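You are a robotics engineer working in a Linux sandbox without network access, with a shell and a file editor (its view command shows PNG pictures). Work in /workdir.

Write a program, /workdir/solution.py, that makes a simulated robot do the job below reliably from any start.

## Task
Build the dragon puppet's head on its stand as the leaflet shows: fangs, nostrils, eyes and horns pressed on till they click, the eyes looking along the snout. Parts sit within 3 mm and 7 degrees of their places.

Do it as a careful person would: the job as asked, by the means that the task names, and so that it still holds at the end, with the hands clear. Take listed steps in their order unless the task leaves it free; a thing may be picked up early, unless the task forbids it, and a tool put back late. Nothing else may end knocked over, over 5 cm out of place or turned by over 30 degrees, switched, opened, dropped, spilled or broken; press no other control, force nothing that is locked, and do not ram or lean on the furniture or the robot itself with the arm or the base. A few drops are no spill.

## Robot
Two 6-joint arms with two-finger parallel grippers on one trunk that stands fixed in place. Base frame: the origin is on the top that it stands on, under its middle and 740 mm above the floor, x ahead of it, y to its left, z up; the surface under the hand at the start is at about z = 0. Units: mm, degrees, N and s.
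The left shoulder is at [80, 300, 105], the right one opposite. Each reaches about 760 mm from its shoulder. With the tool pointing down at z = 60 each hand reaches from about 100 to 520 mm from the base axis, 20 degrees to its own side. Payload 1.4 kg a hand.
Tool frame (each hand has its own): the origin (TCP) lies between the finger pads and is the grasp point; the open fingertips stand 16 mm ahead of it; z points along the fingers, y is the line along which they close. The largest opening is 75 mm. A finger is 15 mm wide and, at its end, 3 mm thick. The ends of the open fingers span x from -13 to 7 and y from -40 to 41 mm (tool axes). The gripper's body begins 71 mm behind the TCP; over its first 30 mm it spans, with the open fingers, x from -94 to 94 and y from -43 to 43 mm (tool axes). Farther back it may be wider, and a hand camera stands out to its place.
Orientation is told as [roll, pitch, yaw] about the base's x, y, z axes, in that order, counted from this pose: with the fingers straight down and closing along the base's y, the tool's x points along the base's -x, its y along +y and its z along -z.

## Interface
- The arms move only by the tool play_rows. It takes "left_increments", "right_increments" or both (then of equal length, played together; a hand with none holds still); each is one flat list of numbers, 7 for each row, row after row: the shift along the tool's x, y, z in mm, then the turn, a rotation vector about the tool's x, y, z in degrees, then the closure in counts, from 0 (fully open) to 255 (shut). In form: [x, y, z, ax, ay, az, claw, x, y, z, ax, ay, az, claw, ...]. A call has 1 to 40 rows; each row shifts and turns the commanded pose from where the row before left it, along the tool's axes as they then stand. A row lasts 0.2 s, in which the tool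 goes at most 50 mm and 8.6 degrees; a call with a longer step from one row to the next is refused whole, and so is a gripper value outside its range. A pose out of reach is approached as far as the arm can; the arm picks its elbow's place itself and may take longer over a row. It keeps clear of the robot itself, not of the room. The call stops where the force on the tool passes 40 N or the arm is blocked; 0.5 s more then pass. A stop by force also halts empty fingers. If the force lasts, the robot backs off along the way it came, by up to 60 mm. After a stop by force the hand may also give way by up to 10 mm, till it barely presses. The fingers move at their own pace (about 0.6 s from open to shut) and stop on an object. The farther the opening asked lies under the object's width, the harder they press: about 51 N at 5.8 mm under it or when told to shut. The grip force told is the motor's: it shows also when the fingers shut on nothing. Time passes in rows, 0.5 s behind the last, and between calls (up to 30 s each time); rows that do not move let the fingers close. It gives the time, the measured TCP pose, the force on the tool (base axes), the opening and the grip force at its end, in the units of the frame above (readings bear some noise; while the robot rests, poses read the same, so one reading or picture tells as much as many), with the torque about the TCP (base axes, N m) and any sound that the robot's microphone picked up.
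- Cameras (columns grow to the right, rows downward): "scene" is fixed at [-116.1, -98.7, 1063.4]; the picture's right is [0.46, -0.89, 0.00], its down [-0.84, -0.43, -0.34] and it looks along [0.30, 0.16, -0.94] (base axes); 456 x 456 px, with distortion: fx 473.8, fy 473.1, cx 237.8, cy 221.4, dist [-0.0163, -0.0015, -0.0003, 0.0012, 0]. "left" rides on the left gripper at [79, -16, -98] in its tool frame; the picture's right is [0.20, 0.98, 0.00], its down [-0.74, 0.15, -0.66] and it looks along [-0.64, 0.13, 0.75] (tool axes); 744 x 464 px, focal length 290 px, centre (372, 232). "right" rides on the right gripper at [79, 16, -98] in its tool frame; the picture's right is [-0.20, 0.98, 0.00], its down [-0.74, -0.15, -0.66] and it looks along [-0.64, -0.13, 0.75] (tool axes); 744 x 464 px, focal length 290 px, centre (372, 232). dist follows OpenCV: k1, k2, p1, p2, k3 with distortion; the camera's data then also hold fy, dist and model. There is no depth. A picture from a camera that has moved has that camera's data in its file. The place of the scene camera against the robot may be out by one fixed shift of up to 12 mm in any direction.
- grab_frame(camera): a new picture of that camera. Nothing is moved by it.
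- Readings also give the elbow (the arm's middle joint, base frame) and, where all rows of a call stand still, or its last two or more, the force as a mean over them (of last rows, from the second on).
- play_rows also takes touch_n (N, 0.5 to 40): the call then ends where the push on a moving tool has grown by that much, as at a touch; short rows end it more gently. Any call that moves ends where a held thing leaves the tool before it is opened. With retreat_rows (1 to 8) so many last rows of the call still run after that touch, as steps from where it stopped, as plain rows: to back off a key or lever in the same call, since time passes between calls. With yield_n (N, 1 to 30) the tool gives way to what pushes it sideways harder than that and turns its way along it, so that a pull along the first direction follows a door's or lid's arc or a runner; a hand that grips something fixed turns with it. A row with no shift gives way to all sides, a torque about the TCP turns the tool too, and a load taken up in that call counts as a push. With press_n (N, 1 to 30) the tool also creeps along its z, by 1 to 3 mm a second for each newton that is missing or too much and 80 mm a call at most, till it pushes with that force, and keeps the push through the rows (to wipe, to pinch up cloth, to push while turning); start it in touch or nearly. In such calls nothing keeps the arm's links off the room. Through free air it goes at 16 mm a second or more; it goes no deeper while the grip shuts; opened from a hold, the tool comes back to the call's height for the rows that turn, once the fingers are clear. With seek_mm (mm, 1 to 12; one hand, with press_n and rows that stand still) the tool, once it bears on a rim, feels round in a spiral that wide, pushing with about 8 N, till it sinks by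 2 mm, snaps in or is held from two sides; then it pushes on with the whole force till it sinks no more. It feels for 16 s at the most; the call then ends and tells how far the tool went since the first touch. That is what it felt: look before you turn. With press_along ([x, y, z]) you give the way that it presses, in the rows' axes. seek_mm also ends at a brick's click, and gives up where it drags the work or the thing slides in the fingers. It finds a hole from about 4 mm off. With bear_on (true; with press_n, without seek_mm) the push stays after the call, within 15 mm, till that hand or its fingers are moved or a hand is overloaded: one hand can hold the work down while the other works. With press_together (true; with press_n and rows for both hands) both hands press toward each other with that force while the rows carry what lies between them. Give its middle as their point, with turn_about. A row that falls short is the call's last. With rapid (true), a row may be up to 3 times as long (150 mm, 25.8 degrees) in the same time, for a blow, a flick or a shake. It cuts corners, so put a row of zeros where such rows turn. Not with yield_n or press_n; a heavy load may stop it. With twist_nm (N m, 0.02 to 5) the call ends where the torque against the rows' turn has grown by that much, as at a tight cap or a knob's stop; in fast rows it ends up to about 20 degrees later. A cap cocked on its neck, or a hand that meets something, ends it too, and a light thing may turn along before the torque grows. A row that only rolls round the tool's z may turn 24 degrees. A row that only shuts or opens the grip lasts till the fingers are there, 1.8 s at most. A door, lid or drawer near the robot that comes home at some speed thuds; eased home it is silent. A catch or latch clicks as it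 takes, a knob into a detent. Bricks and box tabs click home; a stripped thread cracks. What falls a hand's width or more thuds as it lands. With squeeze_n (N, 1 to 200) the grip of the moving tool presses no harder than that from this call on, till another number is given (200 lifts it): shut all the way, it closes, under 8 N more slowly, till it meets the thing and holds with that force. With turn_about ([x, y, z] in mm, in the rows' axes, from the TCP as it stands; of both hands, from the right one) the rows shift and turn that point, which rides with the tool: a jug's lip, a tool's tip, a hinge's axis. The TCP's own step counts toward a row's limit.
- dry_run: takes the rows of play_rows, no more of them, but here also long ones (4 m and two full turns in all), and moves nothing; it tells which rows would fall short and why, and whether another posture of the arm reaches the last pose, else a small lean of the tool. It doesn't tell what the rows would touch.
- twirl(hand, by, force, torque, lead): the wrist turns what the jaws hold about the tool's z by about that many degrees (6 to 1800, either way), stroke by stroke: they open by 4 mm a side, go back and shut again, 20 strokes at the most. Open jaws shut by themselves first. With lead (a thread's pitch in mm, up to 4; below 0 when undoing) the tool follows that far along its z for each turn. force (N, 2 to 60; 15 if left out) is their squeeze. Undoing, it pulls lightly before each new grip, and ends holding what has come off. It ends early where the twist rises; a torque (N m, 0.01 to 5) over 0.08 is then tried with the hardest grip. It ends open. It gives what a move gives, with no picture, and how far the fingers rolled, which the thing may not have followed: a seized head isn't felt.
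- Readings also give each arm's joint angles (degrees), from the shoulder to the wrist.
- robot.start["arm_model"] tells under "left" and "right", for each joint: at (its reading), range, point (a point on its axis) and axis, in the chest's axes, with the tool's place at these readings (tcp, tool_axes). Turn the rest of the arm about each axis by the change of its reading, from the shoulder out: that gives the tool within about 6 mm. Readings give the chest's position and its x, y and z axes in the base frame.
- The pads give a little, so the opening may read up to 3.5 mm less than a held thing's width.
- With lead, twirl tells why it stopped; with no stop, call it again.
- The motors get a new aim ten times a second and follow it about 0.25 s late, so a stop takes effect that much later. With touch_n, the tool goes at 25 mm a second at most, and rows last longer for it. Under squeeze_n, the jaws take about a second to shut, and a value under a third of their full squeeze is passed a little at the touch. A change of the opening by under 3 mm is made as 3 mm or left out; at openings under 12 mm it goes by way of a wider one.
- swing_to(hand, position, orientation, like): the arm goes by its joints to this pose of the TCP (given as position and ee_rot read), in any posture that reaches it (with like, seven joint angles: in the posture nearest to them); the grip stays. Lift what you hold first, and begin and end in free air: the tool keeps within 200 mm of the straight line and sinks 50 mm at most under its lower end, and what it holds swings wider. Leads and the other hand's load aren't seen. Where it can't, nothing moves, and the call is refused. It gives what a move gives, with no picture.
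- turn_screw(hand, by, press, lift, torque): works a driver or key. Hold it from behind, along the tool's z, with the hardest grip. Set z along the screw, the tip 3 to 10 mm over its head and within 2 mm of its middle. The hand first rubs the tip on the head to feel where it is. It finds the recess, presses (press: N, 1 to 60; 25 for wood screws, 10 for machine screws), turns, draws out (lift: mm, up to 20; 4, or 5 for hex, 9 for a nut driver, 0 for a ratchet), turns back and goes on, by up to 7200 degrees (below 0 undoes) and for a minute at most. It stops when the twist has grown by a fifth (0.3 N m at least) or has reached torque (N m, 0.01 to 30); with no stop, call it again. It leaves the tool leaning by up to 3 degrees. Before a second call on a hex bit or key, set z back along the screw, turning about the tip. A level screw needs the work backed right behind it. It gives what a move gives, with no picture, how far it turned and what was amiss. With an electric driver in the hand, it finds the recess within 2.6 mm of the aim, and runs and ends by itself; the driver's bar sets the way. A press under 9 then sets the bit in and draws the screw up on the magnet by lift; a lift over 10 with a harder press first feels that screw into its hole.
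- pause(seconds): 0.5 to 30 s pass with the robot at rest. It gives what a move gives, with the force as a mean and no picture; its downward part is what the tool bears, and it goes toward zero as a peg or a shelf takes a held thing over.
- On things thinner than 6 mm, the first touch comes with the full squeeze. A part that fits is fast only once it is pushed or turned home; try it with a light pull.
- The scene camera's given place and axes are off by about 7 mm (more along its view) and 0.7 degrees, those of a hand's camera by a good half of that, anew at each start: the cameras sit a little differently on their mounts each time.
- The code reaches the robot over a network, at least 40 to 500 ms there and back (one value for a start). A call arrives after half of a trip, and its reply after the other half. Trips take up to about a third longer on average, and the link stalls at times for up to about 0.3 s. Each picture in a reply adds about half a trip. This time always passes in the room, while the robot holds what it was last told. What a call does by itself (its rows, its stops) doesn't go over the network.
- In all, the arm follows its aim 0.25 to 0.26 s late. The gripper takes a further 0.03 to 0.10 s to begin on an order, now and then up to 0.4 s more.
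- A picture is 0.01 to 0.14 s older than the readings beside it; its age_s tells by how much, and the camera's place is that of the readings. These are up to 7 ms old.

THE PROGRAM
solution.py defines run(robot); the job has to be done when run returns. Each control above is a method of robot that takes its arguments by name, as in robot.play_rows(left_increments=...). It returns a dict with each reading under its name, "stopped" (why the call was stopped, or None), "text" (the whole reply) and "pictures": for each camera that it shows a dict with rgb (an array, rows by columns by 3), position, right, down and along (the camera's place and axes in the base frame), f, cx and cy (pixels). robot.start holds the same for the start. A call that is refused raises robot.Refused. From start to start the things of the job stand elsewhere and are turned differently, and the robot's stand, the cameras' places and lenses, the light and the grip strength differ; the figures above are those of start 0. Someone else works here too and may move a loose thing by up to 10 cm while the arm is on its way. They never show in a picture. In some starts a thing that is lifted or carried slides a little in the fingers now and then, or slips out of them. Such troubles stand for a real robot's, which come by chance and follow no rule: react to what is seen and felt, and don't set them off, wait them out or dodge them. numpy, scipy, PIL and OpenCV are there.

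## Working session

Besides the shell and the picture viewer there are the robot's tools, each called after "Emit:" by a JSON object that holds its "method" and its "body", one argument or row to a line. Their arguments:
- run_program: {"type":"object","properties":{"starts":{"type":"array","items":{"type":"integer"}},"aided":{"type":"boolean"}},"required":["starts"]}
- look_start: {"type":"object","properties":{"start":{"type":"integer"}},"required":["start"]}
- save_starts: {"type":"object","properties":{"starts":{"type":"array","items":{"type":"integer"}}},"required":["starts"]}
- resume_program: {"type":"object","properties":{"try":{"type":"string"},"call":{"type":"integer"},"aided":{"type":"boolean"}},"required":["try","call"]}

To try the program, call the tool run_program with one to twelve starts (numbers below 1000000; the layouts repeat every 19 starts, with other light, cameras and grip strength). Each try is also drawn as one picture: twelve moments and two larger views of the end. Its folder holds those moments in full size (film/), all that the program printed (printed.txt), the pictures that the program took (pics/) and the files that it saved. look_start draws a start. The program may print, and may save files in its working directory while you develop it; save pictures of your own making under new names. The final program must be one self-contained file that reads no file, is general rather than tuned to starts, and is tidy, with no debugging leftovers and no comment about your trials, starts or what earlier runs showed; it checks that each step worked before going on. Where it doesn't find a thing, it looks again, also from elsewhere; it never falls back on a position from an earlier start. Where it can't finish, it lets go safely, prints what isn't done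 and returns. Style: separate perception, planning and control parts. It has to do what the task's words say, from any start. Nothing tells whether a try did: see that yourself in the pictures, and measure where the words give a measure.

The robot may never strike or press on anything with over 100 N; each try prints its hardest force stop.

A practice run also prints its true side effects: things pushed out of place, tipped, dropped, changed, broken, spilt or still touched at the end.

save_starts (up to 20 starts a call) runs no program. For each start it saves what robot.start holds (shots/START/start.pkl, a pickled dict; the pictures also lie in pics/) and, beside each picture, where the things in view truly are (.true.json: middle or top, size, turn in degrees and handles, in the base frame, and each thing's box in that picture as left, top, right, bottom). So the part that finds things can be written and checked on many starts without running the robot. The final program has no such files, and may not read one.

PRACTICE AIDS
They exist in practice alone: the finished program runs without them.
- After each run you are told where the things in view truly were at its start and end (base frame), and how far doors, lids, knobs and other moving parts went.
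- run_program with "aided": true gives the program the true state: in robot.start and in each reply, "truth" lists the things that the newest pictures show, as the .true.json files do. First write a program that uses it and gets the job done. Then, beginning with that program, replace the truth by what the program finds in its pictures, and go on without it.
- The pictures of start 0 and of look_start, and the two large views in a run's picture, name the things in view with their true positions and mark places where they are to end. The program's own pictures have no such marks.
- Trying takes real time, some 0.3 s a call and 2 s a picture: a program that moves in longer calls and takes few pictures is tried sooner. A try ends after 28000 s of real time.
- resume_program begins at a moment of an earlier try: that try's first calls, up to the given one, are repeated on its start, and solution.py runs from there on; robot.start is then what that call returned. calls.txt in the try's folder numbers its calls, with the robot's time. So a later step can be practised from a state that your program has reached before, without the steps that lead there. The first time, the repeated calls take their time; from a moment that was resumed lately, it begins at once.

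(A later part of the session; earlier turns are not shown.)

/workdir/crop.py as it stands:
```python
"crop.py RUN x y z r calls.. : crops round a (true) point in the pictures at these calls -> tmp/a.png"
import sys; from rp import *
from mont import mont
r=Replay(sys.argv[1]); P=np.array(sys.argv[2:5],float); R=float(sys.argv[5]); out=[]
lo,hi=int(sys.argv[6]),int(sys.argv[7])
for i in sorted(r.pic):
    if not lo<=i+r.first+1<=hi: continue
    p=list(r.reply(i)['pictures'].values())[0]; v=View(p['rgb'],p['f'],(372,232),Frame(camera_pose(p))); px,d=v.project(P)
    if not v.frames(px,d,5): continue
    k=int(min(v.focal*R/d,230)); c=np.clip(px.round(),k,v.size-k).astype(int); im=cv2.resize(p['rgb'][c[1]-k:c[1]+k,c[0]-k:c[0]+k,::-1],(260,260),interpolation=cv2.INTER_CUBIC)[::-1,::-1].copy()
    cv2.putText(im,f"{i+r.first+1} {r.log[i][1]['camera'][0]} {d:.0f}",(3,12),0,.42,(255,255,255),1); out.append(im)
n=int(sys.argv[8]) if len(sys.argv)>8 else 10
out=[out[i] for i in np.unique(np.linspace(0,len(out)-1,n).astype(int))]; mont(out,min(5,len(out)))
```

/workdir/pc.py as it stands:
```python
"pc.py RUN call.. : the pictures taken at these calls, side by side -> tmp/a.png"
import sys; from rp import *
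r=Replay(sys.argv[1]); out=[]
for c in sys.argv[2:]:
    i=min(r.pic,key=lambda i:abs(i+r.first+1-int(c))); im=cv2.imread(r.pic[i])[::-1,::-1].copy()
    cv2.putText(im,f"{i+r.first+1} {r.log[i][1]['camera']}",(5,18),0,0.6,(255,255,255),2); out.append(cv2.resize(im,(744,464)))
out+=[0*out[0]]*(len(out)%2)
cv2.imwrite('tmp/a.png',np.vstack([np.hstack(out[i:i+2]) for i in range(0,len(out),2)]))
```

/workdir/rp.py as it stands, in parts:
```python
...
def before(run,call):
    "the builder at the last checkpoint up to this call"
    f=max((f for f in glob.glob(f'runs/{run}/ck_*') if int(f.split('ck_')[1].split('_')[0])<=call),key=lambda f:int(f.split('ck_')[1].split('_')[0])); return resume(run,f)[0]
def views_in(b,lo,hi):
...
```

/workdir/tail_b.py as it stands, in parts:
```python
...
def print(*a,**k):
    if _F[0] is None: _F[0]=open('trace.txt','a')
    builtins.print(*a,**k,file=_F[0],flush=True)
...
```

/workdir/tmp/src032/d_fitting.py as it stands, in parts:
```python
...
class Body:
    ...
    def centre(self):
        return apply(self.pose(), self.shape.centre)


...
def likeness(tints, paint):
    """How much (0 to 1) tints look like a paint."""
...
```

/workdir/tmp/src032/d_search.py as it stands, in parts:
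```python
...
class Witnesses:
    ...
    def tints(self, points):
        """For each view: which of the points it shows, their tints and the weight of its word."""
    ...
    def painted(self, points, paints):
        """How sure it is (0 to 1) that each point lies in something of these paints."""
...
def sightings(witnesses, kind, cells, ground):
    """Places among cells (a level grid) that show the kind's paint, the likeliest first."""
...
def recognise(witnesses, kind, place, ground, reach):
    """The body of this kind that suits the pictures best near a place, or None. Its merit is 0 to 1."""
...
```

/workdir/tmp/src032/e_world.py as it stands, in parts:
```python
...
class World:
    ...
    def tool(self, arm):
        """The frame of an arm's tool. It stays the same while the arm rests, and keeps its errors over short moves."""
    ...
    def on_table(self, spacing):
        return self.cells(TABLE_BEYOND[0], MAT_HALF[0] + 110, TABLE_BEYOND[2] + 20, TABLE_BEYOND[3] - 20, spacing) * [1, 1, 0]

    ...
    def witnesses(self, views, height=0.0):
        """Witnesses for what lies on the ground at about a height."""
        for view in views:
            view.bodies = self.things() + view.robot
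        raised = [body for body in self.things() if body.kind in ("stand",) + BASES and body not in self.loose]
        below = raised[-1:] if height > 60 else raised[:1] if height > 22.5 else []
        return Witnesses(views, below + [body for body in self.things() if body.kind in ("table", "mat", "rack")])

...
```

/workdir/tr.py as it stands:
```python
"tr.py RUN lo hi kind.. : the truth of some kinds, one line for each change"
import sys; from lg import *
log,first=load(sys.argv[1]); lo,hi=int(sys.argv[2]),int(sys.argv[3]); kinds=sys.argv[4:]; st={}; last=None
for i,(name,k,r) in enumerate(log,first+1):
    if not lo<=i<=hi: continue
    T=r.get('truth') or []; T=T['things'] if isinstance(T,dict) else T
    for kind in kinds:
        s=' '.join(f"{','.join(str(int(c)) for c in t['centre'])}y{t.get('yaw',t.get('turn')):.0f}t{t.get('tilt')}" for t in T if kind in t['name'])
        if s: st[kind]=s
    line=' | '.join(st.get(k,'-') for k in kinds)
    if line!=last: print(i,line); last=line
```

```bash
cd /workdir && python3 tr.py 032_start18 745 830 skull crest nostril stand pin | head -30; python3 pc.py 032_start18 751 752 771 772; grep -n "CHECK\|STAND\|FINAL" runs/032_start18/trace.txt | tail -24 | cut -c1-170
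```

```text
745 370,90,117y-89t0 | 369,152,133y-89t0 | 381,197,139y-110t1 353,-178,15y56t0 | - | 360,-9,92y-90t30
746 370,90,117y-89t0 | 369,152,133y-89t0 | 381,196,139y-110t1 353,-178,15y56t0 | - | 360,-9,92y-90t30
747 370,90,117y-89t0 | 369,152,133y-89t0 | 381,197,139y-110t1 353,-178,15y56t0 | - | 360,-9,92y-90t30
750 370,91,117y-90t1 | 370,152,132y-90t1 | 382,197,130y-110t1 353,-178,15y56t0 | - | 360,-9,93y-90t30
754 370,91,117y-90t1 | 370,152,132y-90t1 | 382,197,130y-109t1 353,-178,15y56t0 | - | 360,-9,93y-90t30
756 370,91,117y-90t1 | 370,152,132y-90t1 | 382,197,130y-109t0 353,-178,15y56t0 | - | 360,-9,93y-90t30
760 370,91,117y-90t1 | 370,152,132y-90t1 | 382,197,130y-109t0 353,-178,15y56t0 | - | 360,-9,93y-90t31
761 370,90,117y-90t0 | 370,152,133y-90t0 | 382,196,131y-109t0 353,-178,15y56t0 | - | 360,-9,91y-90t30
763 370,90,117y-90t0 | 370,152,133y-90t0 | 382,196,131y-109t1 353,-178,15y56t0 | - | 360,-9,92y-90t30
764 370,91,117y-90t1 | 370,152,132y-90t1 | 382,197,129y-110t1 353,-178,15y56t0 | - | 360,-9,93y-90t31
765 370,90,117y-90t0 | 370,152,133y-90t0 | 382,196,130y-109t1 353,-178,15y56t0 | - | 360,-9,91y-90t30
766 370,90,117y-90t0 | 370,152,133y-90t0 | 382,196,130y-109t1 353,-178,15y56t0 | - | 360,-9,92y-90t30
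767 370,90,117y-90t0 | 370,152,133y-90t0 | 382,197,130y-109t1 353,-178,15y56t0 | - | 360,-9,92y-90t30
768 370,91,117y-90t0 | 370,152,133y-90t0 | 382,197,130y-109t1 353,-178,15y56t0 | - | 360,-9,92y-90t30
769 368,90,117y-89t0 | 366,152,133y-89t4 | 378,197,130y-108t0 353,-178,15y56t0 | - | 360,-9,92y-90t30
770 368,90,117y-89t0 | 367,152,133y-89t0 | 378,197,130y-108t0 353,-178,15y56t0 | - | 360,-9,92y-90t30
796 368,90,117y-89t0 | 367,152,133y-89t0 | 378,197,130y-108t0 354,-178,36y56t1 | - | 360,-9,92y-90t30
798 368,90,117y-89t0 | 367,152,133y-89t0 | 378,197,130y-108t0 353,198,146y80t1 | - | 360,-9,92y-90t30
800 368,90,117y-89t0 | 367,152,133y-89t0 | 378,197,130y-108t0 353,199,146y80t1 | - | 360,-9,92y-90t30
803 368,90,117y-89t0 | 367,152,133y-89t0 | 378,197,130y-108t0 351,195,141y80t0 | - | 360,-9,92y-90t30
804 368,90,117y-89t0 | 367,152,133y-89t0 | 378,197,130y-108t0 353,196,138y80t1 | - | 360,-9,92y-90t30
805 368,90,117y-89t0 | 367,152,133y-89t0 | 378,197,130y-108t0 354,196,141y80t0 | - | 360,-9,92y-90t30
806 368,90,117y-89t0 | 367,152,133y-89t0 | 378,197,130y-108t0 353,196,137y80t1 | - | 360,-9,92y-90t30
809 368,90,117y-89t0 | 367,152,133y-89t0 | 378,197,130y-108t0 354,196,131y80t0 | - | 360,-9,92y-90t30
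813 368,91,117y-89t0 | 367,152,133y-89t0 | 378,197,130y-108t0 354,196,131y80t0 | - | 360,-9,92y-90t30
815 368,91,117y-89t0 | 367,152,133y-89t0 | 378,197,130y-108t0 354,196,131y80t1 | - | 360,-9,92y-90t30
817 368,90,117y-89t0 | 367,152,133y-89t0 | 379,197,130y-109t0 354,196,131y80t1 | - | 359,-9,91y-90t30
818 368,90,117y-89t0 | 367,152,133y-89t0 | 379,197,130y-108t0 354,196,131y80t1 | - | 359,-9,91y-90t30
820 368,90,117y-89t0 | 367,152,133y-89t0 | 379,197,130y-108t0 353,196,129y80t1 | - | 359,-9,92y-91t30
821 368,90,117y-89t0 | 367,152,133y-89t0 | 379,196,131y-109t0 354,196,130y79t1 | - | 359,-9,91y-90t30
51:CHECK fang 0.61 [-0.1 -0.2  0.1 -0.   0.6  0.9] 1.1 [-0.4 -0.3  0.2 -0.3 -0.5  0.4]
61:CHECK fang 0.35 [ 1.4  0.5 -0.   0.2  0.4  1.5] 1.8 [-0.4 -0.   1.  -0.8 -0.4  0.5]
65:CHECK fang 0.49 [ 0.1  0.1 -0.1  0.2 -0.1  0.3] 0.4 [-0.2 -0.   0.5 -1.1 -0.1  0.8]
72:CHECK skull 0.47 [-0.4 -0.2  0.5 -1.   0.8  0.3] 2.3 [ 0.1  0.1 -0.1 -1.3  0.3 -0.1]
83:CHECK pin 0.7 [-0.3 -0.   0.2 -0.1  0.4 -0.3] 0.7 [-0.1 -0.4  0.6 -0.4  0.5  0.4]
92:CHECK crest 0.47 [ 2.4 -0.  -0.1 -0.2 -0.2 -0.3] 1.7 [-0.5  0.1  0.1 -1.1  0.2 -0.3]
101:CHECK nostril 0.51 [-0.5  0.6 -0.2  0.2 -0.1  0.9] 1.1 [-0.5  0.1  1.1 -0.2  0.4 -0.2]
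110:CHECK nostril 0.59 [-0.4  0.1  0.3 -0.6 -0.1  0.5] 0.8 [-0.4  0.3  1.1  0.1  1.8  0.7]
124:CHECK eye 0.15 [-0.1 -0.1 -0.1 -0.4 -1.  -0.7] 1.4 [-0.6  0.4  0.9 -0.9  0.8  0.2]
132:CHECK eye 0.48 [-0.4  0.8  0.5 -0.2 -0.1  1.3] 1.5 [-0.3  0.3  0.8 -0.5  0.8  0.6]
138:CHECK eye 0.35 [ 0.1  0.1  0.  -0.1  0.3  0.6] 0.7 [-0.3  0.2  0.9 -0.8  1.   0.3]
145:CHECK ear 0.69 [-1.5  0.2 -0.4  0.3 -0.2  0.3] 1.1 [ 0.   0.3  0.9 -0.9  0.7  0.6]
152:CHECK ear 0.74 [-0.3 -0.1  0.3 -0.2  0.1 -0.2] 0.4 [-0.2  0.1  1.1 -0.6  0.6  0.2]
163:CHECK horn 0.67 [ 0.   0.1  0.2 -1.1 -0.4  0.5] 1.3 [ 0.   0.1  1.1 -1.4  0.8 -0. ]
170:CHECK horn 0.71 [-0.3  0.1 -0.1 -0.3 -0.5  0.9] 1.1 [-0.2  0.1  0.8 -1.6  2.1  0.2]
174:CHECK horn 0.51 [-0.4 -0.2  0.  -0.9 -0.9 -1.2] 1.8 [-0.3  0.2  0.3  0.1  0.7  0.1]
181:CHECK frill 0.55 [-0.9 -0.1  0.2 -0.1  0.3 -0. ] 1.4 [-0.3  0.6  0.5 -0.6  0.4  0.4]
183:FINAL fang0 fang0 fang32 fang35 pin25 crest66 nostril44 nostril51 eye44 eye39 ear74 ear42 horn59 horn59 frill17
184:CHECK fang 0.0 [0. 0. 0. 0. 0. 0.] 0.0 [ 0.4  0.5  0.4 -0.2 -0.2  0. ]
185:CHECK fang 0.46 [ 0.1  0.  -0.   0.3  0.1  0.2] 0.4 [-0.2 -0.2  0.6 -1.3 -0.3 -0. ]
186:CHECK fang 0.0 [0. 0. 0. 0. 0. 0.] 0.0 [ 0.8  0.3  0.4  0.2 -0.3  0. ]
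187:CHECK fang 0.43 [ 0.3 -0.2 -0.2  0.5 -0.1  0.6] 0.9 [-0.3 -0.   0.7 -0.1 -1.1  0.2]
188:CHECK pin 0.7 [ 0.2 -0.   0.1  0.2  1.   0. ] 1.1 [ 0.5  0.6  0.3 -0.  -0.2 -0.1]
189:CHECK frill 0.47 [ 0.  -0.7 -0.2 -0.6  0.4 -0.4] 1.5 [-1.1 -0.5  1.1 -1.7  2.1  0.1]
```

View /workdir/tmp/a.png

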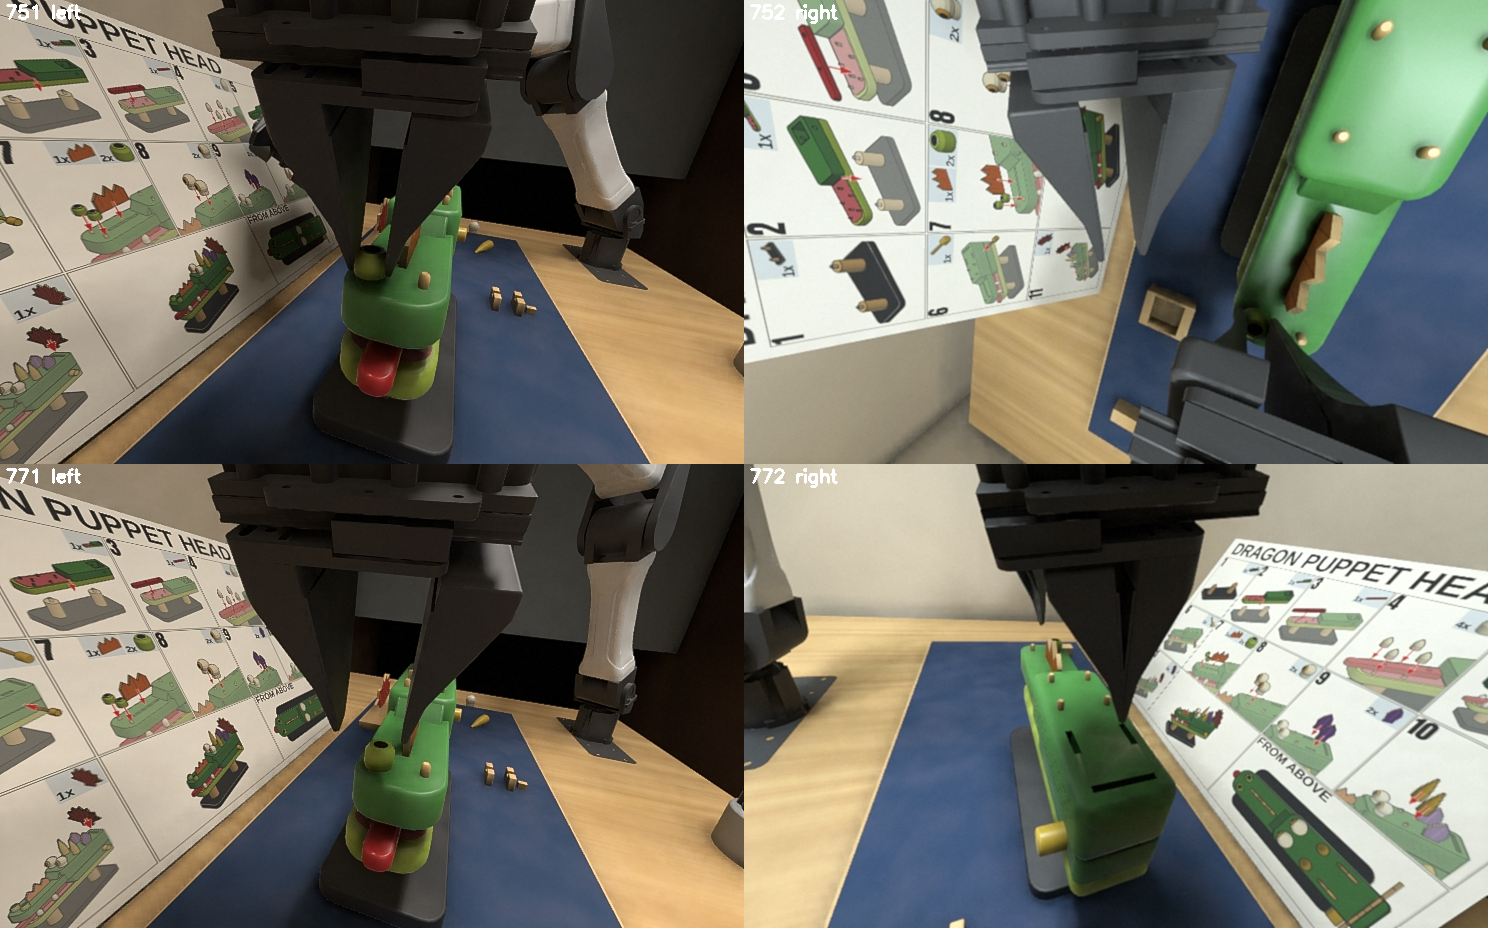

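```bash
cd /workdir && export OMP_NUM_THREADS=1 OPENBLAS_NUM_THREADS=1; cat near.py; python3 near.py 032_start18 769 left; echo; python3 tr.py 032_start2 1200 1600 frill ear | tail -8; echo; python3 tr.py 032_start6 1500 1700 frill skull | tail -12; tail -22 runs/032_start6/trace.txt | cut -c1-170
```

```text
"near.py RUN call side : model's nearest things at that call (world of the checkpoint before)"
import sys; from rp import *
from lg import load
run,call,side=sys.argv[1],int(sys.argv[2]),sys.argv[3]; log,first=load(run)
ck=max((f for f in glob.glob(f'runs/{run}/ck_*') if int(f.split('ck_')[1].split('_')[0])<=call+int((sys.argv[4:]or[0])[0])),key=lambda f:int(f.split('ck_')[1].split('_')[0]))
b=resume(run,ck); b=b[0] if isinstance(b,tuple) else b; w=b.world
while log[call-first-1][0]!='play_rows': call-=1
for a in b.arms.values(): a.read(log[call-first-1][2])
a=b.arms[side]; T=b.tool(a); print(ck,T[:3,3].round(),T[:3,2].round(2),T[:3,0].round(2),a.joints.round())
sp=b.space(a); balls=hand_balls(side,a.opening); c=apply(T,balls[:,:3])
for body in sp.bodies:
    d=Space(None,[body]).distances(c)-balls[:,3]
    if d.min()<25: print(body.kind,body.centre().round(),(body.shape.high-body.shape.low).round(),d.min().round(1),balls[d.argmin()].round(),c[d.argmin()].round())
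runs/032_start18/ck_736_s9.bin [378. 212. 140.] [ 0.1 -0.5 -0.8] [-0.1  0.8 -0.5] [  9.  11.  90.  73.  62. -71.]
skull [366. 102. 116.] [248.  56.  64.] -0.1 [  7. -15.  15.   0.] [364. 208. 124.]
crest [365. 163. 132.] [55.  4. 37.] 5.3 [-15. -20.   3.   0.] [361. 195. 146.]

1494 371,81,179y0t1 | 389,116,156y-90t0 353,116,156y-90t0
1497 371,81,178y-1t1 | 389,116,156y-90t0 353,116,156y-90t0
1498 370,80,173y-1t0 | 388,116,156y-91t0 352,117,156y-91t0
1500 370,80,168y-1t0 | 388,116,156y-91t0 352,117,156y-91t0
1504 369,80,168y-1t0 | 388,116,156y-91t0 352,117,156y-91t0
1505 370,82,168y-1t5 | 388,116,156y-91t0 352,117,156y-91t0
1541 370,81,168y-1t1 | 388,116,156y-91t0 352,117,156y-91t0
1544 370,80,168y-1t0 | 388,116,156y-91t0 352,117,156y-91t0

1581 371,-23,168y180t5 | 371,90,117y-90t0
1592 371,-23,168y180t4 | 371,90,117y-90t0
1604 371,-23,169y180t4 | 371,90,117y-90t0
1605 371,-23,168y180t4 | 371,90,117y-90t0
1606 371,-23,170y180t4 | 371,90,117y-90t0
1607 371,-23,168y180t5 | 371,90,117y-90t0
1612 371,-23,168y180t4 | 371,90,117y-90t0
1614 371,-23,168y180t5 | 371,90,117y-90t0
1626 371,-23,168y180t4 | 371,90,117y-90t0
1627 371,-23,169y180t4 | 371,90,117y-90t0
1628 370,-23,168y180t4 | 371,90,117y-90t0
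1629 370,-23,168y180t5 | 371,90,117y-90t0
[1571]   inserted [-1.  -0.2  0.2] [-0.3  0.2  0. ] F [1. 1. 2.] 
CHECK frill 0.62 [-0.7 -4.5  0.1 -0.1 -0.7  0.3] 5.1 [-0.1 -0.2 -0.4 -0.4 -0.2 -0.3]
[1577] frill right seat 1.5 lean 19 19 w 4.0 18.0 at [373. -45. 132.] to [373. -45. 132.]
CHECK frill 0.38 [ 0.4 -4.5  0.1 -0.6 -0.2  0.1] 5.6 [-0.7 -0.1 -0.2 -0.7 -0.3 -0.1]
Trying anew: the right arm has met something.
[1585] frill left seat 3.7 lean 38 38 w 4.0 13.0 at [373. -45. 132.] to [373. -45. 132.]
CHECK frill 0.34 [ 0.7 -3.2  0.3 -0.1 -0.  -0. ] 3.8 [-0.8 -0.5  0.3 -0.4  0.2  0.2]
[1610] frill left seat 3.6 lean 45 45 w 4.0 18.0 at [374. -45. 132.] to [374. -45. 132.]
CHECK frill 0.47 [ 0.1 -4.2  0.5 -0.3  0.1 -0.5] 5.0 [-0.4  0.  -0.2 -0.4 -0.1  0. ]
[1648] SWEPT 6
FINAL fang0 fang0 fang62 fang54 pin64 crest68 nostril55 nostril60 eye36 eye48 ear72 ear80 horn59 horn72 frill12
CHECK fang 0.0 [0. 0. 0. 0. 0. 0.] 0.0 [ 0.5 -0.2  0.4 -1.   0.1 -0.2]
CHECK fang 0.5 [-0.  -0.2 -0.   2.6 -1.8  2.8] 4.2 [-0.8 -0.4  0.4  0.2 -0.6 -0.4]
CHECK fang 0.0 [0. 0. 0. 0. 0. 0.] 0.0 [ 0.6 -0.2  0.4 -1.   0.2 -0. ]
CHECK fang 0.4 [ 0.6 -0.1 -0.2  3.1 -0.9  1.8] 3.7 [-1.1 -0.8  0.3 -0.1  0.2  0. ]
CHECK pin 0.72 [-0.5  0.2 -0.3 -0.4  1.  -0.2] 1.2 [ 0.5  0.1  0.3 -0.9  0.1 -0.5]
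CHECK frill 0.62 [ 0.  -4.8 -0.1 -0.3 -0.  -0.2] 5.7 [-0.6 -0.3 -0.3 -1.4 -0.5  0.5]
[1657] GAZE False 0.0 6
[1661] GAZE True 0.3 8
[1661] GAZE False 0.0 6
[1665] GAZE True 0.0 8
cpu 322 calls 1666
```

```bash
cd /workdir && head -12 runs/032_start4/trace.txt | cut -c1-200; tail -25 runs/032_start4/trace.txt | cut -c1-200; python3 tr.py 032_start4 0 1400 eye | awk 'NR<6' ; python3 crop.py 032_start4 111 -57 13 40 1 1400 24
```

```text
[47] SWEPT 22
  missing {'eye': 1}
  missing {'eye': 1}
[99] SWEPT 24
  missing {}
REVIEW jaw57/1.0 jaw57/1.0
[106] jaw left seat 0.6 lean 0 0 w 52.0 66.0 at [342. 559.   9.] to [374. 200.  65.]
[130]   found [0.63 0.39] [ 0.4 -0.3 -0.1  0.1 -0.1 -1.1]
[136]   aligned [-0.6 -0.2 11.5] [0.4 0.3 0.1] F [ 1.  0. -1.] 
[138]   lowered [-1.4  0.2  0.5] [-0.2  0.1 -0. ] F [ 2. -0.  2.] 
[140]   inserted [-0.8 -1.5  2.1] [ 1.8 -0.1  0.5] F [ 2. -0.  2.] 
[146]   pressed [-0.3 -1.2  2.2] [ 1.5 -0.2  0.6] F [ 0.  1. -0.] 
     l10@166.5 l13@165.1 l2@166.3
CHECK eye 0.24 [-0.4  0.4  1.2  0.5  0.5  1.1] 1.4 [-0.3 -0.4  0.3 -0.7  0.2  0. ]
REVIEW eye12/0.9? eye15/0.5? fang21/-0.1
Trying anew: the eye is not where it was.
[1126] SWEPT 7
  missing {'eye': 1}
[1141] SWEPT 6
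  missing {'eye': 1}
[1200] SWEPT 28
  missing {'eye': 1}
[1216] SWEPT 6
  missing {'eye': 1}
[1231] SWEPT 6
  missing {'eye': 1}
[1290] SWEPT 27
  missing {'eye': 1}
[1307] SWEPT 6
  missing {'eye': 1}
[1323] SWEPT 6
  missing {'eye': 1}
[1381] SWEPT 28
  missing {'eye': 1}
[1396] SWEPT 6
  missing {'eye': 1}
cpu 262 calls 1397
1 111,-57,13y75t0
4 111,-57,13y75t0 239,-79,22y-42t0
6 111,-57,13y75t0
8 111,-57,13y75t0 239,-79,22y-42t0
10 111,-57,13y75t0
```

View /workdir/tmp/a.png

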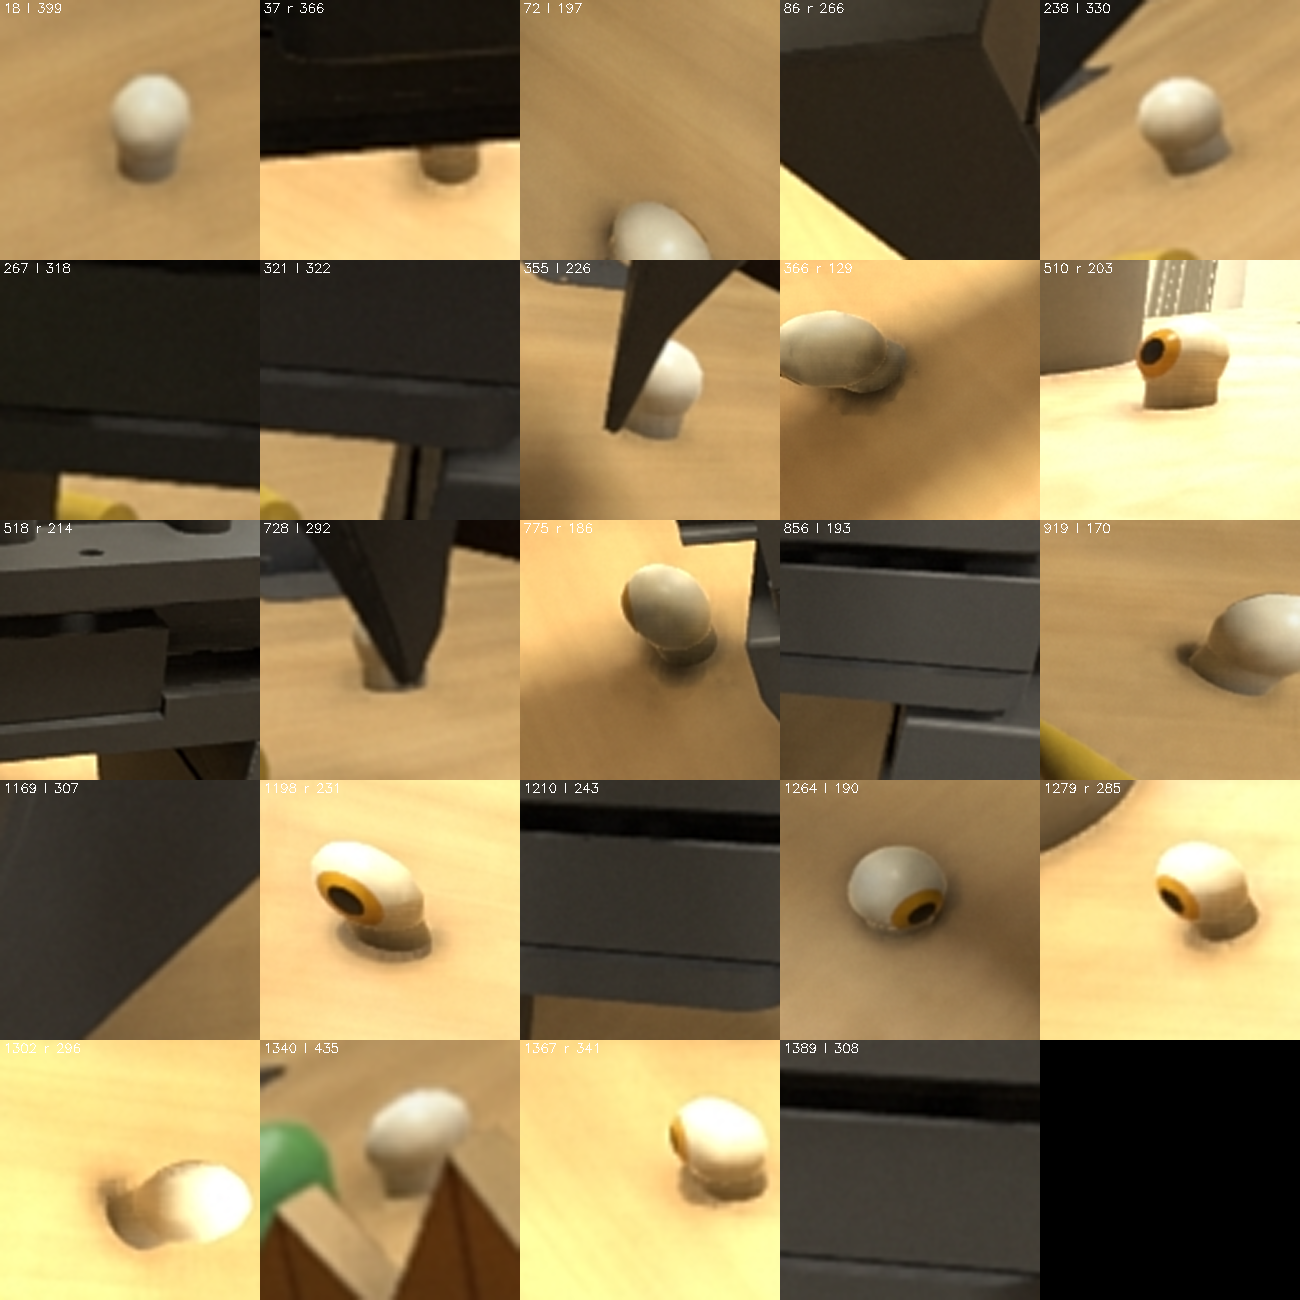

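```bash
cd /workdir && cat src/d_search.py; cat rp.py; grep -n "TABLE_BEYOND\|^PAINTS\|^LOOK_ALIKES" -A0 src/*.py | head; sed -n '/^PAINTS/,/^}/p' src/*.py
```

```text
# ======================================================================
# Perception: finding things by their paint
# ======================================================================

def grid(*ranges):
    return np.stack(np.meshgrid(*ranges, indexing="ij"), -1)


def covered(view, bodies, margin=2):
    """The pixels that the bodies cover."""
    mask, back = np.zeros(view.image.shape[:2], np.uint8), inverse(view.frame.pose())
    for body in bodies:
        local = back @ body.pose()
        for hull in body.shape.hulls:
            start, end = (apply(local, points) for points in hull.ends)
            cut = (start[:, 2] > 12) != (end[:, 2] > 12)
            share = (12 - start[cut, 2:]) / (end[cut, 2:] - start[cut, 2:])
            points = np.vstack([start[start[:, 2] > 12], end[end[:, 2] > 12], start[cut] + share * (end - start)[cut]])
            if len(points) > 2:
                pixels = np.clip(view.focal * points[:, :2] / points[:, 2:] + view.middle, -3e4, 3e4)
                cv2.fillConvexPoly(mask, cv2.convexHull(pixels.round().astype(np.int32)), 1)
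    return cv2.dilate(mask, np.ones((2 * margin + 1,) * 2, np.uint8)) > 0


class Witnesses:
    """Views that are asked which paint lies at a point. They say nothing where a known body is in the way."""

    def __init__(self, views, ground=()):
        self.views = views
        self.masks = [covered(view, [body for body in view.bodies if body not in ground]) for view in views]

    def add(self, body):
        for view, mask in zip(self.views, self.masks):
            view.bodies.append(body)
            mask |= covered(view, [body])

    def tints(self, points):
        """For each view: which of the points it shows, their tints and the weight of its word."""
        for view, mask in zip(self.views, self.masks):
            pixels, depth = view.project(points)
            shown = np.nonzero(view.frames(pixels, depth, 1) & (depth < 650))[0]
            columns, rows = pixels[shown].round().astype(int).T
            free = ~mask[rows, columns]
            yield shown[free], tint(view.image[rows[free], columns[free]]), np.minimum(300 / depth[shown[free]], 1.5)

    def painted(self, points, paints):
        """How sure it is (0 to 1) that each point lies in something of these paints."""
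        flat = points.reshape(-1, 3)
        total, count = np.full(len(flat), 0.7 * math.log(0.3)), np.full(len(flat), 0.7)
        for shown, tints, weight in self.tints(flat):
            like = np.max([likeness(tints, paint) for paint in paints], 0)
            total[shown] += weight * np.log(0.15 + 0.85 * like)
            count[shown] += weight
        return np.exp(total / count).reshape(points.shape[:-1])


@functools.cache
def probes(kind):
    """The size of the cells in which a kind is looked for, points in its bulk, and points just beside it."""
    shape, paints = SHAPES[kind], LOOKS[kind].paints
    cell = float(np.clip(shape.radius / 20, 1.5, 5.0))
    hulls = [hull for hull in shape.hulls if hull.paint in paints] or shape.hulls
    skin = np.vstack([hull.skin(1.2 * cell) for hull in hulls])
    inside = np.vstack([hull.inside + (hull.skin(2 * cell) - hull.inside) * np.maximum(0, 1 - 0.8 * cell / hull.half)
                        for hull in hulls])
    around = np.vstack([skin + 1.7 * cell * unit(RANDOM.normal(size=skin.shape)) for _ in range(8)])
    around = RANDOM.permutation(around[shape.outside(around) > 1.1 * cell])[:500]
    beside = [around[(around @ up > (shape.points @ up).min()) & (shape.outside(around - 2.2 * cell * up) > 0.3 * cell)][:80]
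              for up in LOOKS[kind].ups]
    return cell, RANDOM.permutation(inside)[:110], beside


def sightings(witnesses, kind, cells, ground):
    """Places among cells (a level grid) that show the kind's paint, the likeliest first."""
    floor = cells * [1, 1, 0] + ground(cells)[..., None] * Z
    sure = np.max([witnesses.painted(floor + height * Z, LOOKS[kind].paints) for height in LOOKS[kind].levels], 0)
    shape, spacing = SHAPES[kind], norm(cells[1, 0] - cells[0, 0])
    sure = cv2.GaussianBlur(sure, (0, 0), max(0.4, (shape.high - shape.low).min() / 5 / spacing))
    places = []
    while sure.max() > 0.38 and len(places) < 12:
        place = peak = floor[np.unravel_index(sure.argmax(), sure.shape)]
        for _ in range(3):
            weight = np.maximum(sure - 0.36, 0) * (norm((floor - place)[..., :2]) < shape.radius + 3)
            place = (floor * weight[..., None]).sum((0, 1)) / weight.sum()
        places.append(place)
        sure[np.minimum(*(norm((floor - point)[..., :2]) for point in (place, peak))) < 0.8 * shape.radius + 7] = 0
    return places


def guesses(witnesses, kind, place, ground, reach):
    """The poses within reach of a place at which the kind fills its paint best."""
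    shape, (paints, ups, lifts, _) = SHAPES[kind], LOOKS[kind]
    cell, inside, beside = probes(kind)
    half = shape.radius + reach + 3 * cell
    across = np.arange(-half, half + cell, cell)
    origin = np.array([place[0] - half, place[1] - half, max(place[2] - 24, 0) - 2 * cell])
    tall = max(np.ptp(shape.points @ up) for up in ups) + max(lifts) + min(place[2], 24) + 20 + 5 * cell
    sure = witnesses.painted(grid(across + place[0], across + place[1], np.arange(0, tall, cell) + origin[2]), paints)
    count = 15 if kind in PLATES else 7
    steps = np.arange(-count, count + 1) * math.ceil(reach / cell / count)
    steps = grid(steps, steps, [0]).reshape(-1, 3)
    centres = place + steps[norm(steps) * cell <= reach] * cell
    yaws = turns_about(Z, np.arange(0, 360, float(np.clip(100 * cell / shape.radius, 5, 15))))
    strides = np.array(sure.strides) // sure.itemsize
    options = []
    for (number, up), lift in itertools.product(enumerate(ups), lifts):
        rotations = yaws @ turn_onto(up, Z)
        middles = level(centres[:, :2], ground(centres) + lift + shape.centre @ up - (shape.points @ up).min())
        base = ((middles - origin) / cell).round().astype(int) @ strides
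        offsets = [((points - shape.centre) @ rotations.transpose(0, 2, 1) / cell).round().astype(int) @ strides
                   for points in (inside, beside[number])]
        filled, spilt = (sure.take(offset[:, None] + base[:, None], mode="clip").mean(-1) for offset in offsets)
        score = np.where(filled > 0.4, filled - 0.7 * spilt, 0)
        for index in np.nonzero(score.max(1) > 0)[0]:
            middle = middles[score[index].argmax()]
            options.append((score[index].max(), number, pose(rotations[index], middle - rotations[index] @ shape.centre)))
    options.sort(key=lambda option: -option[0])
    chosen = []
    for score, number, frame in options:
        alike = [other for same, other in chosen if same == number]
        rivals = alike if len(ups) <= 5 or number == 0 else [other for _, other in chosen]
        wanted = len(alike) < 3 if kind in BASES and number == 0 else len(chosen) < 7 and len(alike) < 2
        if not rivals or wanted and score > 0.55 * options[0][0] and all(unlikeness(kind, frame, o) > 0.25 for o in rivals):
            chosen.append((number, frame))
    return [frame for _, frame in chosen]


def unlikeness(kind, a, b):
    """How far apart two poses of a kind are, in its own radii, leaving out turns that change nothing."""
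    shape = SHAPES[kind]
    ends = shape.centre + shape.radius * (np.array([Z, -Z]) if kind in TURNED else np.eye(3))
    return min(norm(apply(a, ends) - apply(b @ same, ends)).max() for same in sameness(kind)) / shape.radius


def loose_body(kind, frame, turns=10.0, shift=8.0):
    return Body(kind, SHAPES[kind], Frame(frame, Unknown([turns] * 3 + [shift] * 3), SHAPES[kind].centre))


def try_fit(views, body, widths=(6, 4, 2.5)):
    """Fits a body that the views do not know yet, and gives its outlines. The views stay as they were."""
    plays = [view.tool.play for view in views]
    before = [play.value for play in plays]
    for view in views:
        view.bodies.append(body)
    found = adjust(views, [body], [body.frame.error] + plays, widths, most=120)
    for view, play, value in zip(views, plays, before):
        view.bodies.remove(body)
        play.value = value
    return found


def afloat(body, ground):
    """How far a body's lowest point is over the ground."""
    points = apply(body.pose(), body.shape.points)
    return (points[:, 2] - ground(points)).min()


def iris_points(found):
    return sum((outline.agreeing() & (outline.paints == "iris")).sum() for outline in found)


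def rate(views, body, ground, widths):
    """Fits a body and sets its merit: how well it agrees with the views and lies as such a thing does."""
    found = try_fit(views, body, widths)
    astray = min(abs(afloat(body, ground) - lift) for lift in LOOKS[body.kind].lifts)
    body.merit = agreement(found) + 0.03 * (body.pose()[2, 2] > 0.9) - 0.03 * np.clip(astray - 2.5, 0, 5)
    body.sure = body.kind != "eye" or iris_points(found) > 14
    return body


def nearest_views(witnesses, point, count):
    """The views that show a point best."""
    shown = [(-weight[0], index) for index, (seen, _, weight) in enumerate(witnesses.tints(point[None])) if len(seen)]
    return [witnesses.views[index] for _, index in sorted(shown)[:count]]


def turn_gaze(views, body):
    """Spins an eye about its neck till its iris lies where the views show one."""
    ring = apply(pose(turn_onto(Z, GAZE), EYE_MIDDLE), level(circle(5.5, count=12), 10.5))
    spun = body.pose() @ poses(turns_about(Z, np.arange(0, 360, 8.0)), np.zeros(3))
    points = ring @ spun[:, :3, :3].transpose(0, 2, 1) + spun[:, None, :3, 3]
    score = np.zeros(len(spun))
    for view in views:
        pixels, depth = view.project(points)
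        facing = (unit(points - apply(body.pose(), EYE_MIDDLE)) * unit(view.eye() - points)).sum(-1) > 0.25
        tints = tint(view.colours(pixels))
        score += ((likeness(tints, "iris") - 0.5 * likeness(tints, "white")) * facing * view.frames(pixels, depth)).sum(1)
    return loose_body("eye", spun[score.argmax()])


def recognise(witnesses, kind, place, ground, reach):
    """The body of this kind that suits the pictures best near a place, or None. Its merit is 0 to 1."""
    first = max(6.0, 2.4 * probes(kind)[0])
    options = []
    for frame in guesses(witnesses, kind, place, ground, reach):
        body = loose_body(kind, frame)
        views = nearest_views(witnesses, body.centre(), 7)
        if kind == "eye":
            body = turn_gaze(views, body)
        options.append(rate(views, body, ground, np.geomspace(first, 2.5, 3 + (first > 8))))
    return max(options, key=lambda body: body.merit, default=None)


def discover(witnesses, wanted, cells, ground, plausible):
    """Bodies among the cells, up to the wanted number of each of some look-alike kinds. The witnesses learn them."""
    options = [recognise(witnesses, kind, place, ground, 6 + 0.5 * SHAPES[kind].radius)
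               for kind in wanted if wanted[kind]
               for place in sightings(witnesses, kind, cells, ground)[:sum(wanted.values()) + 3]]
    bodies = []
    for body in sorted(filter(plausible, filter(None, options)), key=lambda body: -body.merit):
        apart = all(other.shape.outside(apply(inverse(other.pose()) @ body.pose(), probes(body.kind)[1])).min() > -0.5
                    for other in bodies)
        if body.merit > 0.28 and apart and sum(other.kind == body.kind for other in bodies) < wanted[body.kind]:
            bodies.append(body)
            witnesses.add(body)
    return bodies


def find_leaflet(views, mat):
    """The leaflet, which leans somewhere behind the mat, or None."""
    options = []
    for x, y in itertools.product((35, 90), (0, -70, 70, -140, 140)):
        body = loose_body("leaflet", mat @ pose(turn(30 * Y), [MAT_HALF[0] + x, y, -MAT_TOP]))
        body.frame.error = Unknown([0.01, 2, 6, 40, 60, 1])
        body.merit = agreement(try_fit(views, body, (30, 18, 10, 5, 3)))
        options.append(body)
        if body.merit > 0.4:
            break
    return max((body for body in options if body.merit > 0.25), key=lambda body: body.merit, default=None)


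def wooden_blocks(witnesses, cells):
    """Boxes round whatever wood stands on the cells (a level grid) and is not a known body."""
    heights = np.arange(3.0, 46.0, 3.0)
    wood = witnesses.painted(cells[:, :, None] + heights[:, None] * Z, ("wood",)) > 0.55
    tops = np.where(wood[..., :2].any(-1), 3.0 + 3.0 * wood.sum(-1), 0)
    count, labels = cv2.connectedComponents(cv2.dilate((tops > 0).astype(np.uint8), np.ones((3, 3), np.uint8)))
    boxes = []
    for label in range(1, count):
        inside = (labels == label) & (tops > 0)
        if inside.sum() > 3 and np.percentile(tops[inside], 75) > 7:
            centre, size, yaw = cv2.minAreaRect(cells[inside][:, :2].astype(np.float32))
            x, y = np.array(size) / 2 + 2.5
            shape = Shape([Hull(block(-x, x, -y, y, 0, np.percentile(tops[inside], 75) + 2))])
            boxes.append(Body("block", shape, Frame(pose(turn(yaw * Z), [*centre, cells[0, 0, 2]]))))
    return boxes
"offline replay of a logged try"
from dv import *
exec(compile(open('devlog.py').read(),'devlog.py','exec'))
class Replay:
    class Refused(Exception): pass
    def __init__(s,run):
        s.dir=sorted(glob.glob(f'runs/{run}'))[-1]; s.log=pickle.load(open(s.dir+'/log.pkl','rb')); s.n=0
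        s.end=max(int(f.split('ck_')[1].split('_')[0]) for f in glob.glob(s.dir+'/ck_*')); s.first=s.end-len(s.log)
        s.pics=sorted(glob.glob(s.dir+'/pics/*.png'),key=lambda f:int(f.split('/')[-1].split('_')[0])); grabs=[i for i,l in enumerate(s.log) if l[0]=='grab_frame']
        s.pic=dict(zip(grabs,s.pics[len(s.pics)-len(grabs):]))
    def reply(s,i):
        d=dict(s.log[i][2])
        if i in s.pic: d['pictures']={c:dict(p,rgb=cv2.imread(s.pic[i])[:,:,::-1]) for c,p in d['pictures'].items()}
        return d
    def __getattr__(s,name):
        def g(**k):
            i=s.n-s.first
            if i>=len(s.log) or s.log[i][0]!=name: raise EOFError(f'replay diverged at {s.n}')
            s.n+=1; return s.reply(i)
        return g
def resume(run,ck):
    r=Replay(run); f=ck if '/' in str(ck) else glob.glob(f'{r.dir}/ck_{ck}_*')[0]; return load_state(open(f,'rb').read(),r)
def before(run,call):
    "the builder at the last checkpoint up to this call"
    f=max((f for f in glob.glob(f'runs/{run}/ck_*') if int(f.split('ck_')[1].split('_')[0])<=call),key=lambda f:int(f.split('ck_')[1].split('_')[0])); return resume(run,f)[0]
def views_in(b,lo,hi):
    "the views of calls lo..hi, from the builder's checkpoint on"
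    r=b.rig.robot; out=[]
    for i in range(r.n-r.first,hi-r.first):
        if r.log[i][0]=='play_rows':
            for a in b.arms.values(): a.read(r.log[i][2])
        elif i+r.first+1>=lo and r.log[i][0]=='grab_frame':
            s=r.log[i][1]['camera']; out.append(b.world.hand_view(r.reply(i)['pictures'][s],b.arms[s],b.arms[OTHER[s]]))
    r.n=hi; return out
src/c_kit.py:4:PAINTS = {
--
src/c_kit.py:27:TABLE_BEYOND = (-300.0, 420.0, -645.0, 590.0)
--
src/c_kit.py:180:LOOK_ALIKES = (("skull",), ("jaw",), ("tongue",), ("frill",), ("crest",), ("ear",), ("pin", "horn"), ("nostril",),
--
src/e_world.py:375:        return self.cells(TABLE_BEYOND[0], MAT_HALF[0] + 110, TABLE_BEYOND[2] + 20, TABLE_BEYOND[3] - 20, spacing) * [1, 1, 0]
--
src/e_world.py:402:        x0, x1, y0, y1 = TABLE_BEYOND
PAINTS = {
    "black": ((0.02, -0.02), (0.25, -0.33), 0.13, 4, 90),
    "blue": ((-0.22, 0.29), (-0.08, 0.17), 0.10, 12, 160),
    "brass": ((0.25, -0.68), (0.32, -1.50), 0.13, 12, 255),
    "green": ((-0.24, -0.35), (-0.55, -0.80), 0.16, 12, 255),
    "iris": ((0.26, -0.70), (0.35, -1.80), 0.15, 25, 255),
    "lime": ((-0.06, -0.50), (-0.05, -1.30), 0.13, 20, 255),
    "olive": ((-0.03, -0.48), (-0.05, -1.10), 0.12, 20, 255),
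    "orange": ((0.56, -0.70), (0.72, -1.20), 0.15, 20, 255),
    "peg": ((0.18, -0.30), (0.32, -0.55), 0.17, 30, 255),
    "pink": ((0.45, 0.00), (0.70, -0.03), 0.11, 30, 255),
    "purple": ((0.34, 0.15), (0.46, 0.66), 0.16, 15, 255),
    "red": ((0.80, -0.06), (1.40, -0.07), 0.18, 15, 255),
    "scarlet": ((0.80, -0.42), (1.30, -0.22), 0.22, 15, 255),
    "shaded": ((0.19, -0.30), (0.32, -0.56), 0.09, 30, 150),
    "slate": ((-0.01, 0.04), (0.12, -0.15), 0.08, 15, 130),
    "steel": ((0.00, 0.00), (0.12, -0.15), 0.09, 40, 255),
    "white": ((-0.02, 0.02), (0.13, -0.19), 0.08, 55, 255),
    "wood": ((0.16, -0.29), (0.31, -0.54), 0.09, 25, 255),
    "yellow": ((0.17, -0.68), (0.30, -1.30), 0.13, 20, 255),
}
```

```bash
cd /workdir && export OMP_NUM_THREADS=1 OPENBLAS_NUM_THREADS=1; sed -n '/^def tint/,/^def [a-z_]*(.*):$/p' src/d_fitting.py | head -20; grep -n "def likeness" -A12 src/*.py; sed -n '/^LOOKS/,/^LOOK_ALIKES/p' src/c_kit.py; cat > tmp/h1.py <<'E'
from rp import *
b=before('032_start4',1141); w=b.world
vs=views_in(b,1142,1200); print(len(vs),w.gains,[ (m.round()) for m in w.mirages])
W=w.witnesses(vs); cells=w.on_table(4)
pl=sightings(W,'eye',cells,w.ground); print(np.round(pl))
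P=np.array([111,-57,13.])+[4,11,0]
for h in (6,10,14,18):
    p=np.array([[P[0],P[1],h]])
    print(h,W.painted(p,('white',)), [(v.tool.errors.side[0],t[0].round(2).tolist(),round(float(likeness(t,'white')[0]),2),round(float(wt[0]),1)) for v,(s,t,wt) in zip(vs,W.tints(p)) if len(s)])
o=recognise(W,'eye',P*[1,1,0],w.ground,14); print(o and (o.merit,o.centre()))
E
PYTHONPATH=.:$PYTHONPATH python3 tmp/h1.py
```

```text
def tint(colour):
    """Redness and blueness against green, and brightness, all as logarithms."""
    log = np.log(colour + 4.0)
    return np.stack([log[..., 0] - log[..., 1], log[..., 2] - log[..., 1], np.log(colour.mean(-1) + 4.0)], -1)


def likeness(tints, paint):
src/d_fitting.py:154:def likeness(tints, paint):
src/d_fitting.py-155-    """How much (0 to 1) tints look like a paint."""
src/d_fitting.py-156-    (red, blue), end, width, darkest, brightest = PAINTS[paint]
src/d_fitting.py-157-    a, b, light = tints[..., 0] - red, tints[..., 1] - blue, tints[..., 2]
src/d_fitting.py-158-    da, db = end[0] - red, end[1] - blue
src/d_fitting.py-159-    share = np.clip((a * da + b * db) / (da * da + db * db), 0, 1)
src/d_fitting.py-160-    beyond = np.maximum(0, np.maximum(math.log(darkest) - light, light - math.log(brightest + 4)))
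src/d_fitting.py-161-    distance = ((a - share * da) ** 2 + (b - share * db) ** 2) / width ** 2 + (beyond / 0.3) ** 2
src/d_fitting.py-162-    return 1 / (1 + distance * distance * distance)
src/d_fitting.py-163-
src/d_fitting.py-164-
src/d_fitting.py-165-class View:
src/d_fitting.py-166-    """A picture with its camera's frame and the bodies that were there when it was taken."""
LOOKS = {
    "stand": Looks(("slate",), [Z], [0], [10]),
    "rack": Looks(("wood",), [Z], [0], [8]),
    "skull": Looks(("green",), rolled(*range(0, 360, 18)) + leaning(-5), [0, 8], [20, 35]),
    "jaw": Looks(("green", "olive", "pink"), rolled(0, 20, -20, 90, -90, 180), [0, 7], [10, 25]),
    "tongue": Looks(("red",), rolled(0, 90), [0], [5, 12]),
    "frill": Looks(("scarlet",), rolled(0, 90), [0, -9], [2, 20]),
    "crest": Looks(("orange",), rolled(0, 90), [0, -9], [2, 8]),
    "ear": Looks(("purple",), rolled(0, 90), [0, -9], [2, 14]),
    "pin": Looks(("yellow", "brass"), leaning(83, 90, 180), [0, 6], [8, 14]),
    "horn": Looks(("yellow",), leaning(0, 90, 98), [0], [7, 14]),
    "eye": Looks(("white", "iris"), leaning(0, 70, 100, 135, 180), [0], [13]),
    "nostril": Looks(("lime",), leaning(0, 90, 180), [0], [6]),
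    "fang": Looks(("white",), leaning(0, 90, 112), [0], [6]),
}
# How many of a thing's first pieces have flat tops that parts may come to lie on.
FLAT_TOPS = {"mat": 1, "rack": 1, "stand": 1, "jaw": 2, "skull": 2}
BASES = ("jaw", "skull")
PLATES = ("crest", "ear", "frill")
SPUN = ("fang", "pin", "nostril", "horn")
TURNED = SPUN + ("eye",)
LOOK_ALIKES = (("skull",), ("jaw",), ("tongue",), ("frill",), ("crest",), ("ear",), ("pin", "horn"), ("nostril",),
28 {'left': array([1.  , 0.99, 1.01], dtype=float32), 'right': array([1.02, 0.96, 1.02], dtype=float32), 'scene': array([1., 1., 1.], dtype=float32)} [array([168., 586.,   0.]), array([547., 481.,   0.])]
[[549. 473.   0.]
 [550. 440.   0.]
 [601. 484.   0.]
 [571. 427.   0.]
 [566. 490.   0.]
 [114. -43.   0.]
 [570. 458.   0.]
 [535. 424.   0.]
 [541. 494.   0.]
 [603. 460.   0.]
 [606. 507.   0.]
 [582. 474.   0.]]
6 [0.36] [('r', [0.38999998569488525, -1.309999942779541, 4.820000171661377], 0.0, 1.4), ('r', [0.05999999865889549, 0.009999999776482582, 5.539999961853027], 0.85, 1.5), ('r', [0.07000000029802322, -0.18000000715255737, 5.46999979019165], 0.97, 1.2), ('r', [0.4399999976158142, -0.7200000286102295, 4.539999961853027], 0.0, 1.2)]
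10 [0.32] [('r', [0.3199999928474426, -1.4900000095367432, 5.099999904632568], 0.0, 1.4), ('r', [0.05999999865889549, 0.05000000074505806, 5.559999942779541], 0.44, 1.5), ('r', [0.05999999865889549, -0.09000000357627869, 5.510000228881836], 1.0, 1.2), ('r', [0.47999998927116394, -1.0299999713897705, 4.579999923706055], 0.0, 1.2)]
14 [0.5] [('r', [0.07000000029802322, -0.11999999731779099, 5.489999771118164], 1.0, 1.5), ('r', [0.05999999865889549, 0.05000000074505806, 5.559999942779541], 0.42, 1.5), ('r', [0.05999999865889549, -0.019999999552965164, 5.53000020980835], 0.97, 1.2), ('r', [0.28999999165534973, -0.4099999964237213, 5.070000171661377], 0.0, 1.3)]
18 [0.6] [('l', [0.009999999776482582, -0.03999999910593033, 5.460000038146973], 1.0, 1.5), ('r', [0.05999999865889549, 0.05000000074505806, 5.550000190734863], 0.42, 1.5), ('r', [0.05999999865889549, 0.05000000074505806, 5.559999942779541], 0.41, 1.5), ('r', [0.05999999865889549, 0.05000000074505806, 5.550000190734863], 0.49, 1.2), ('r', [0.17000000178813934, -0.23999999463558197, 5.380000114440918], 0.76, 1.3)]
(np.float64(0.3634373211855617), array([114.78, -45.12,  13.01]))
```

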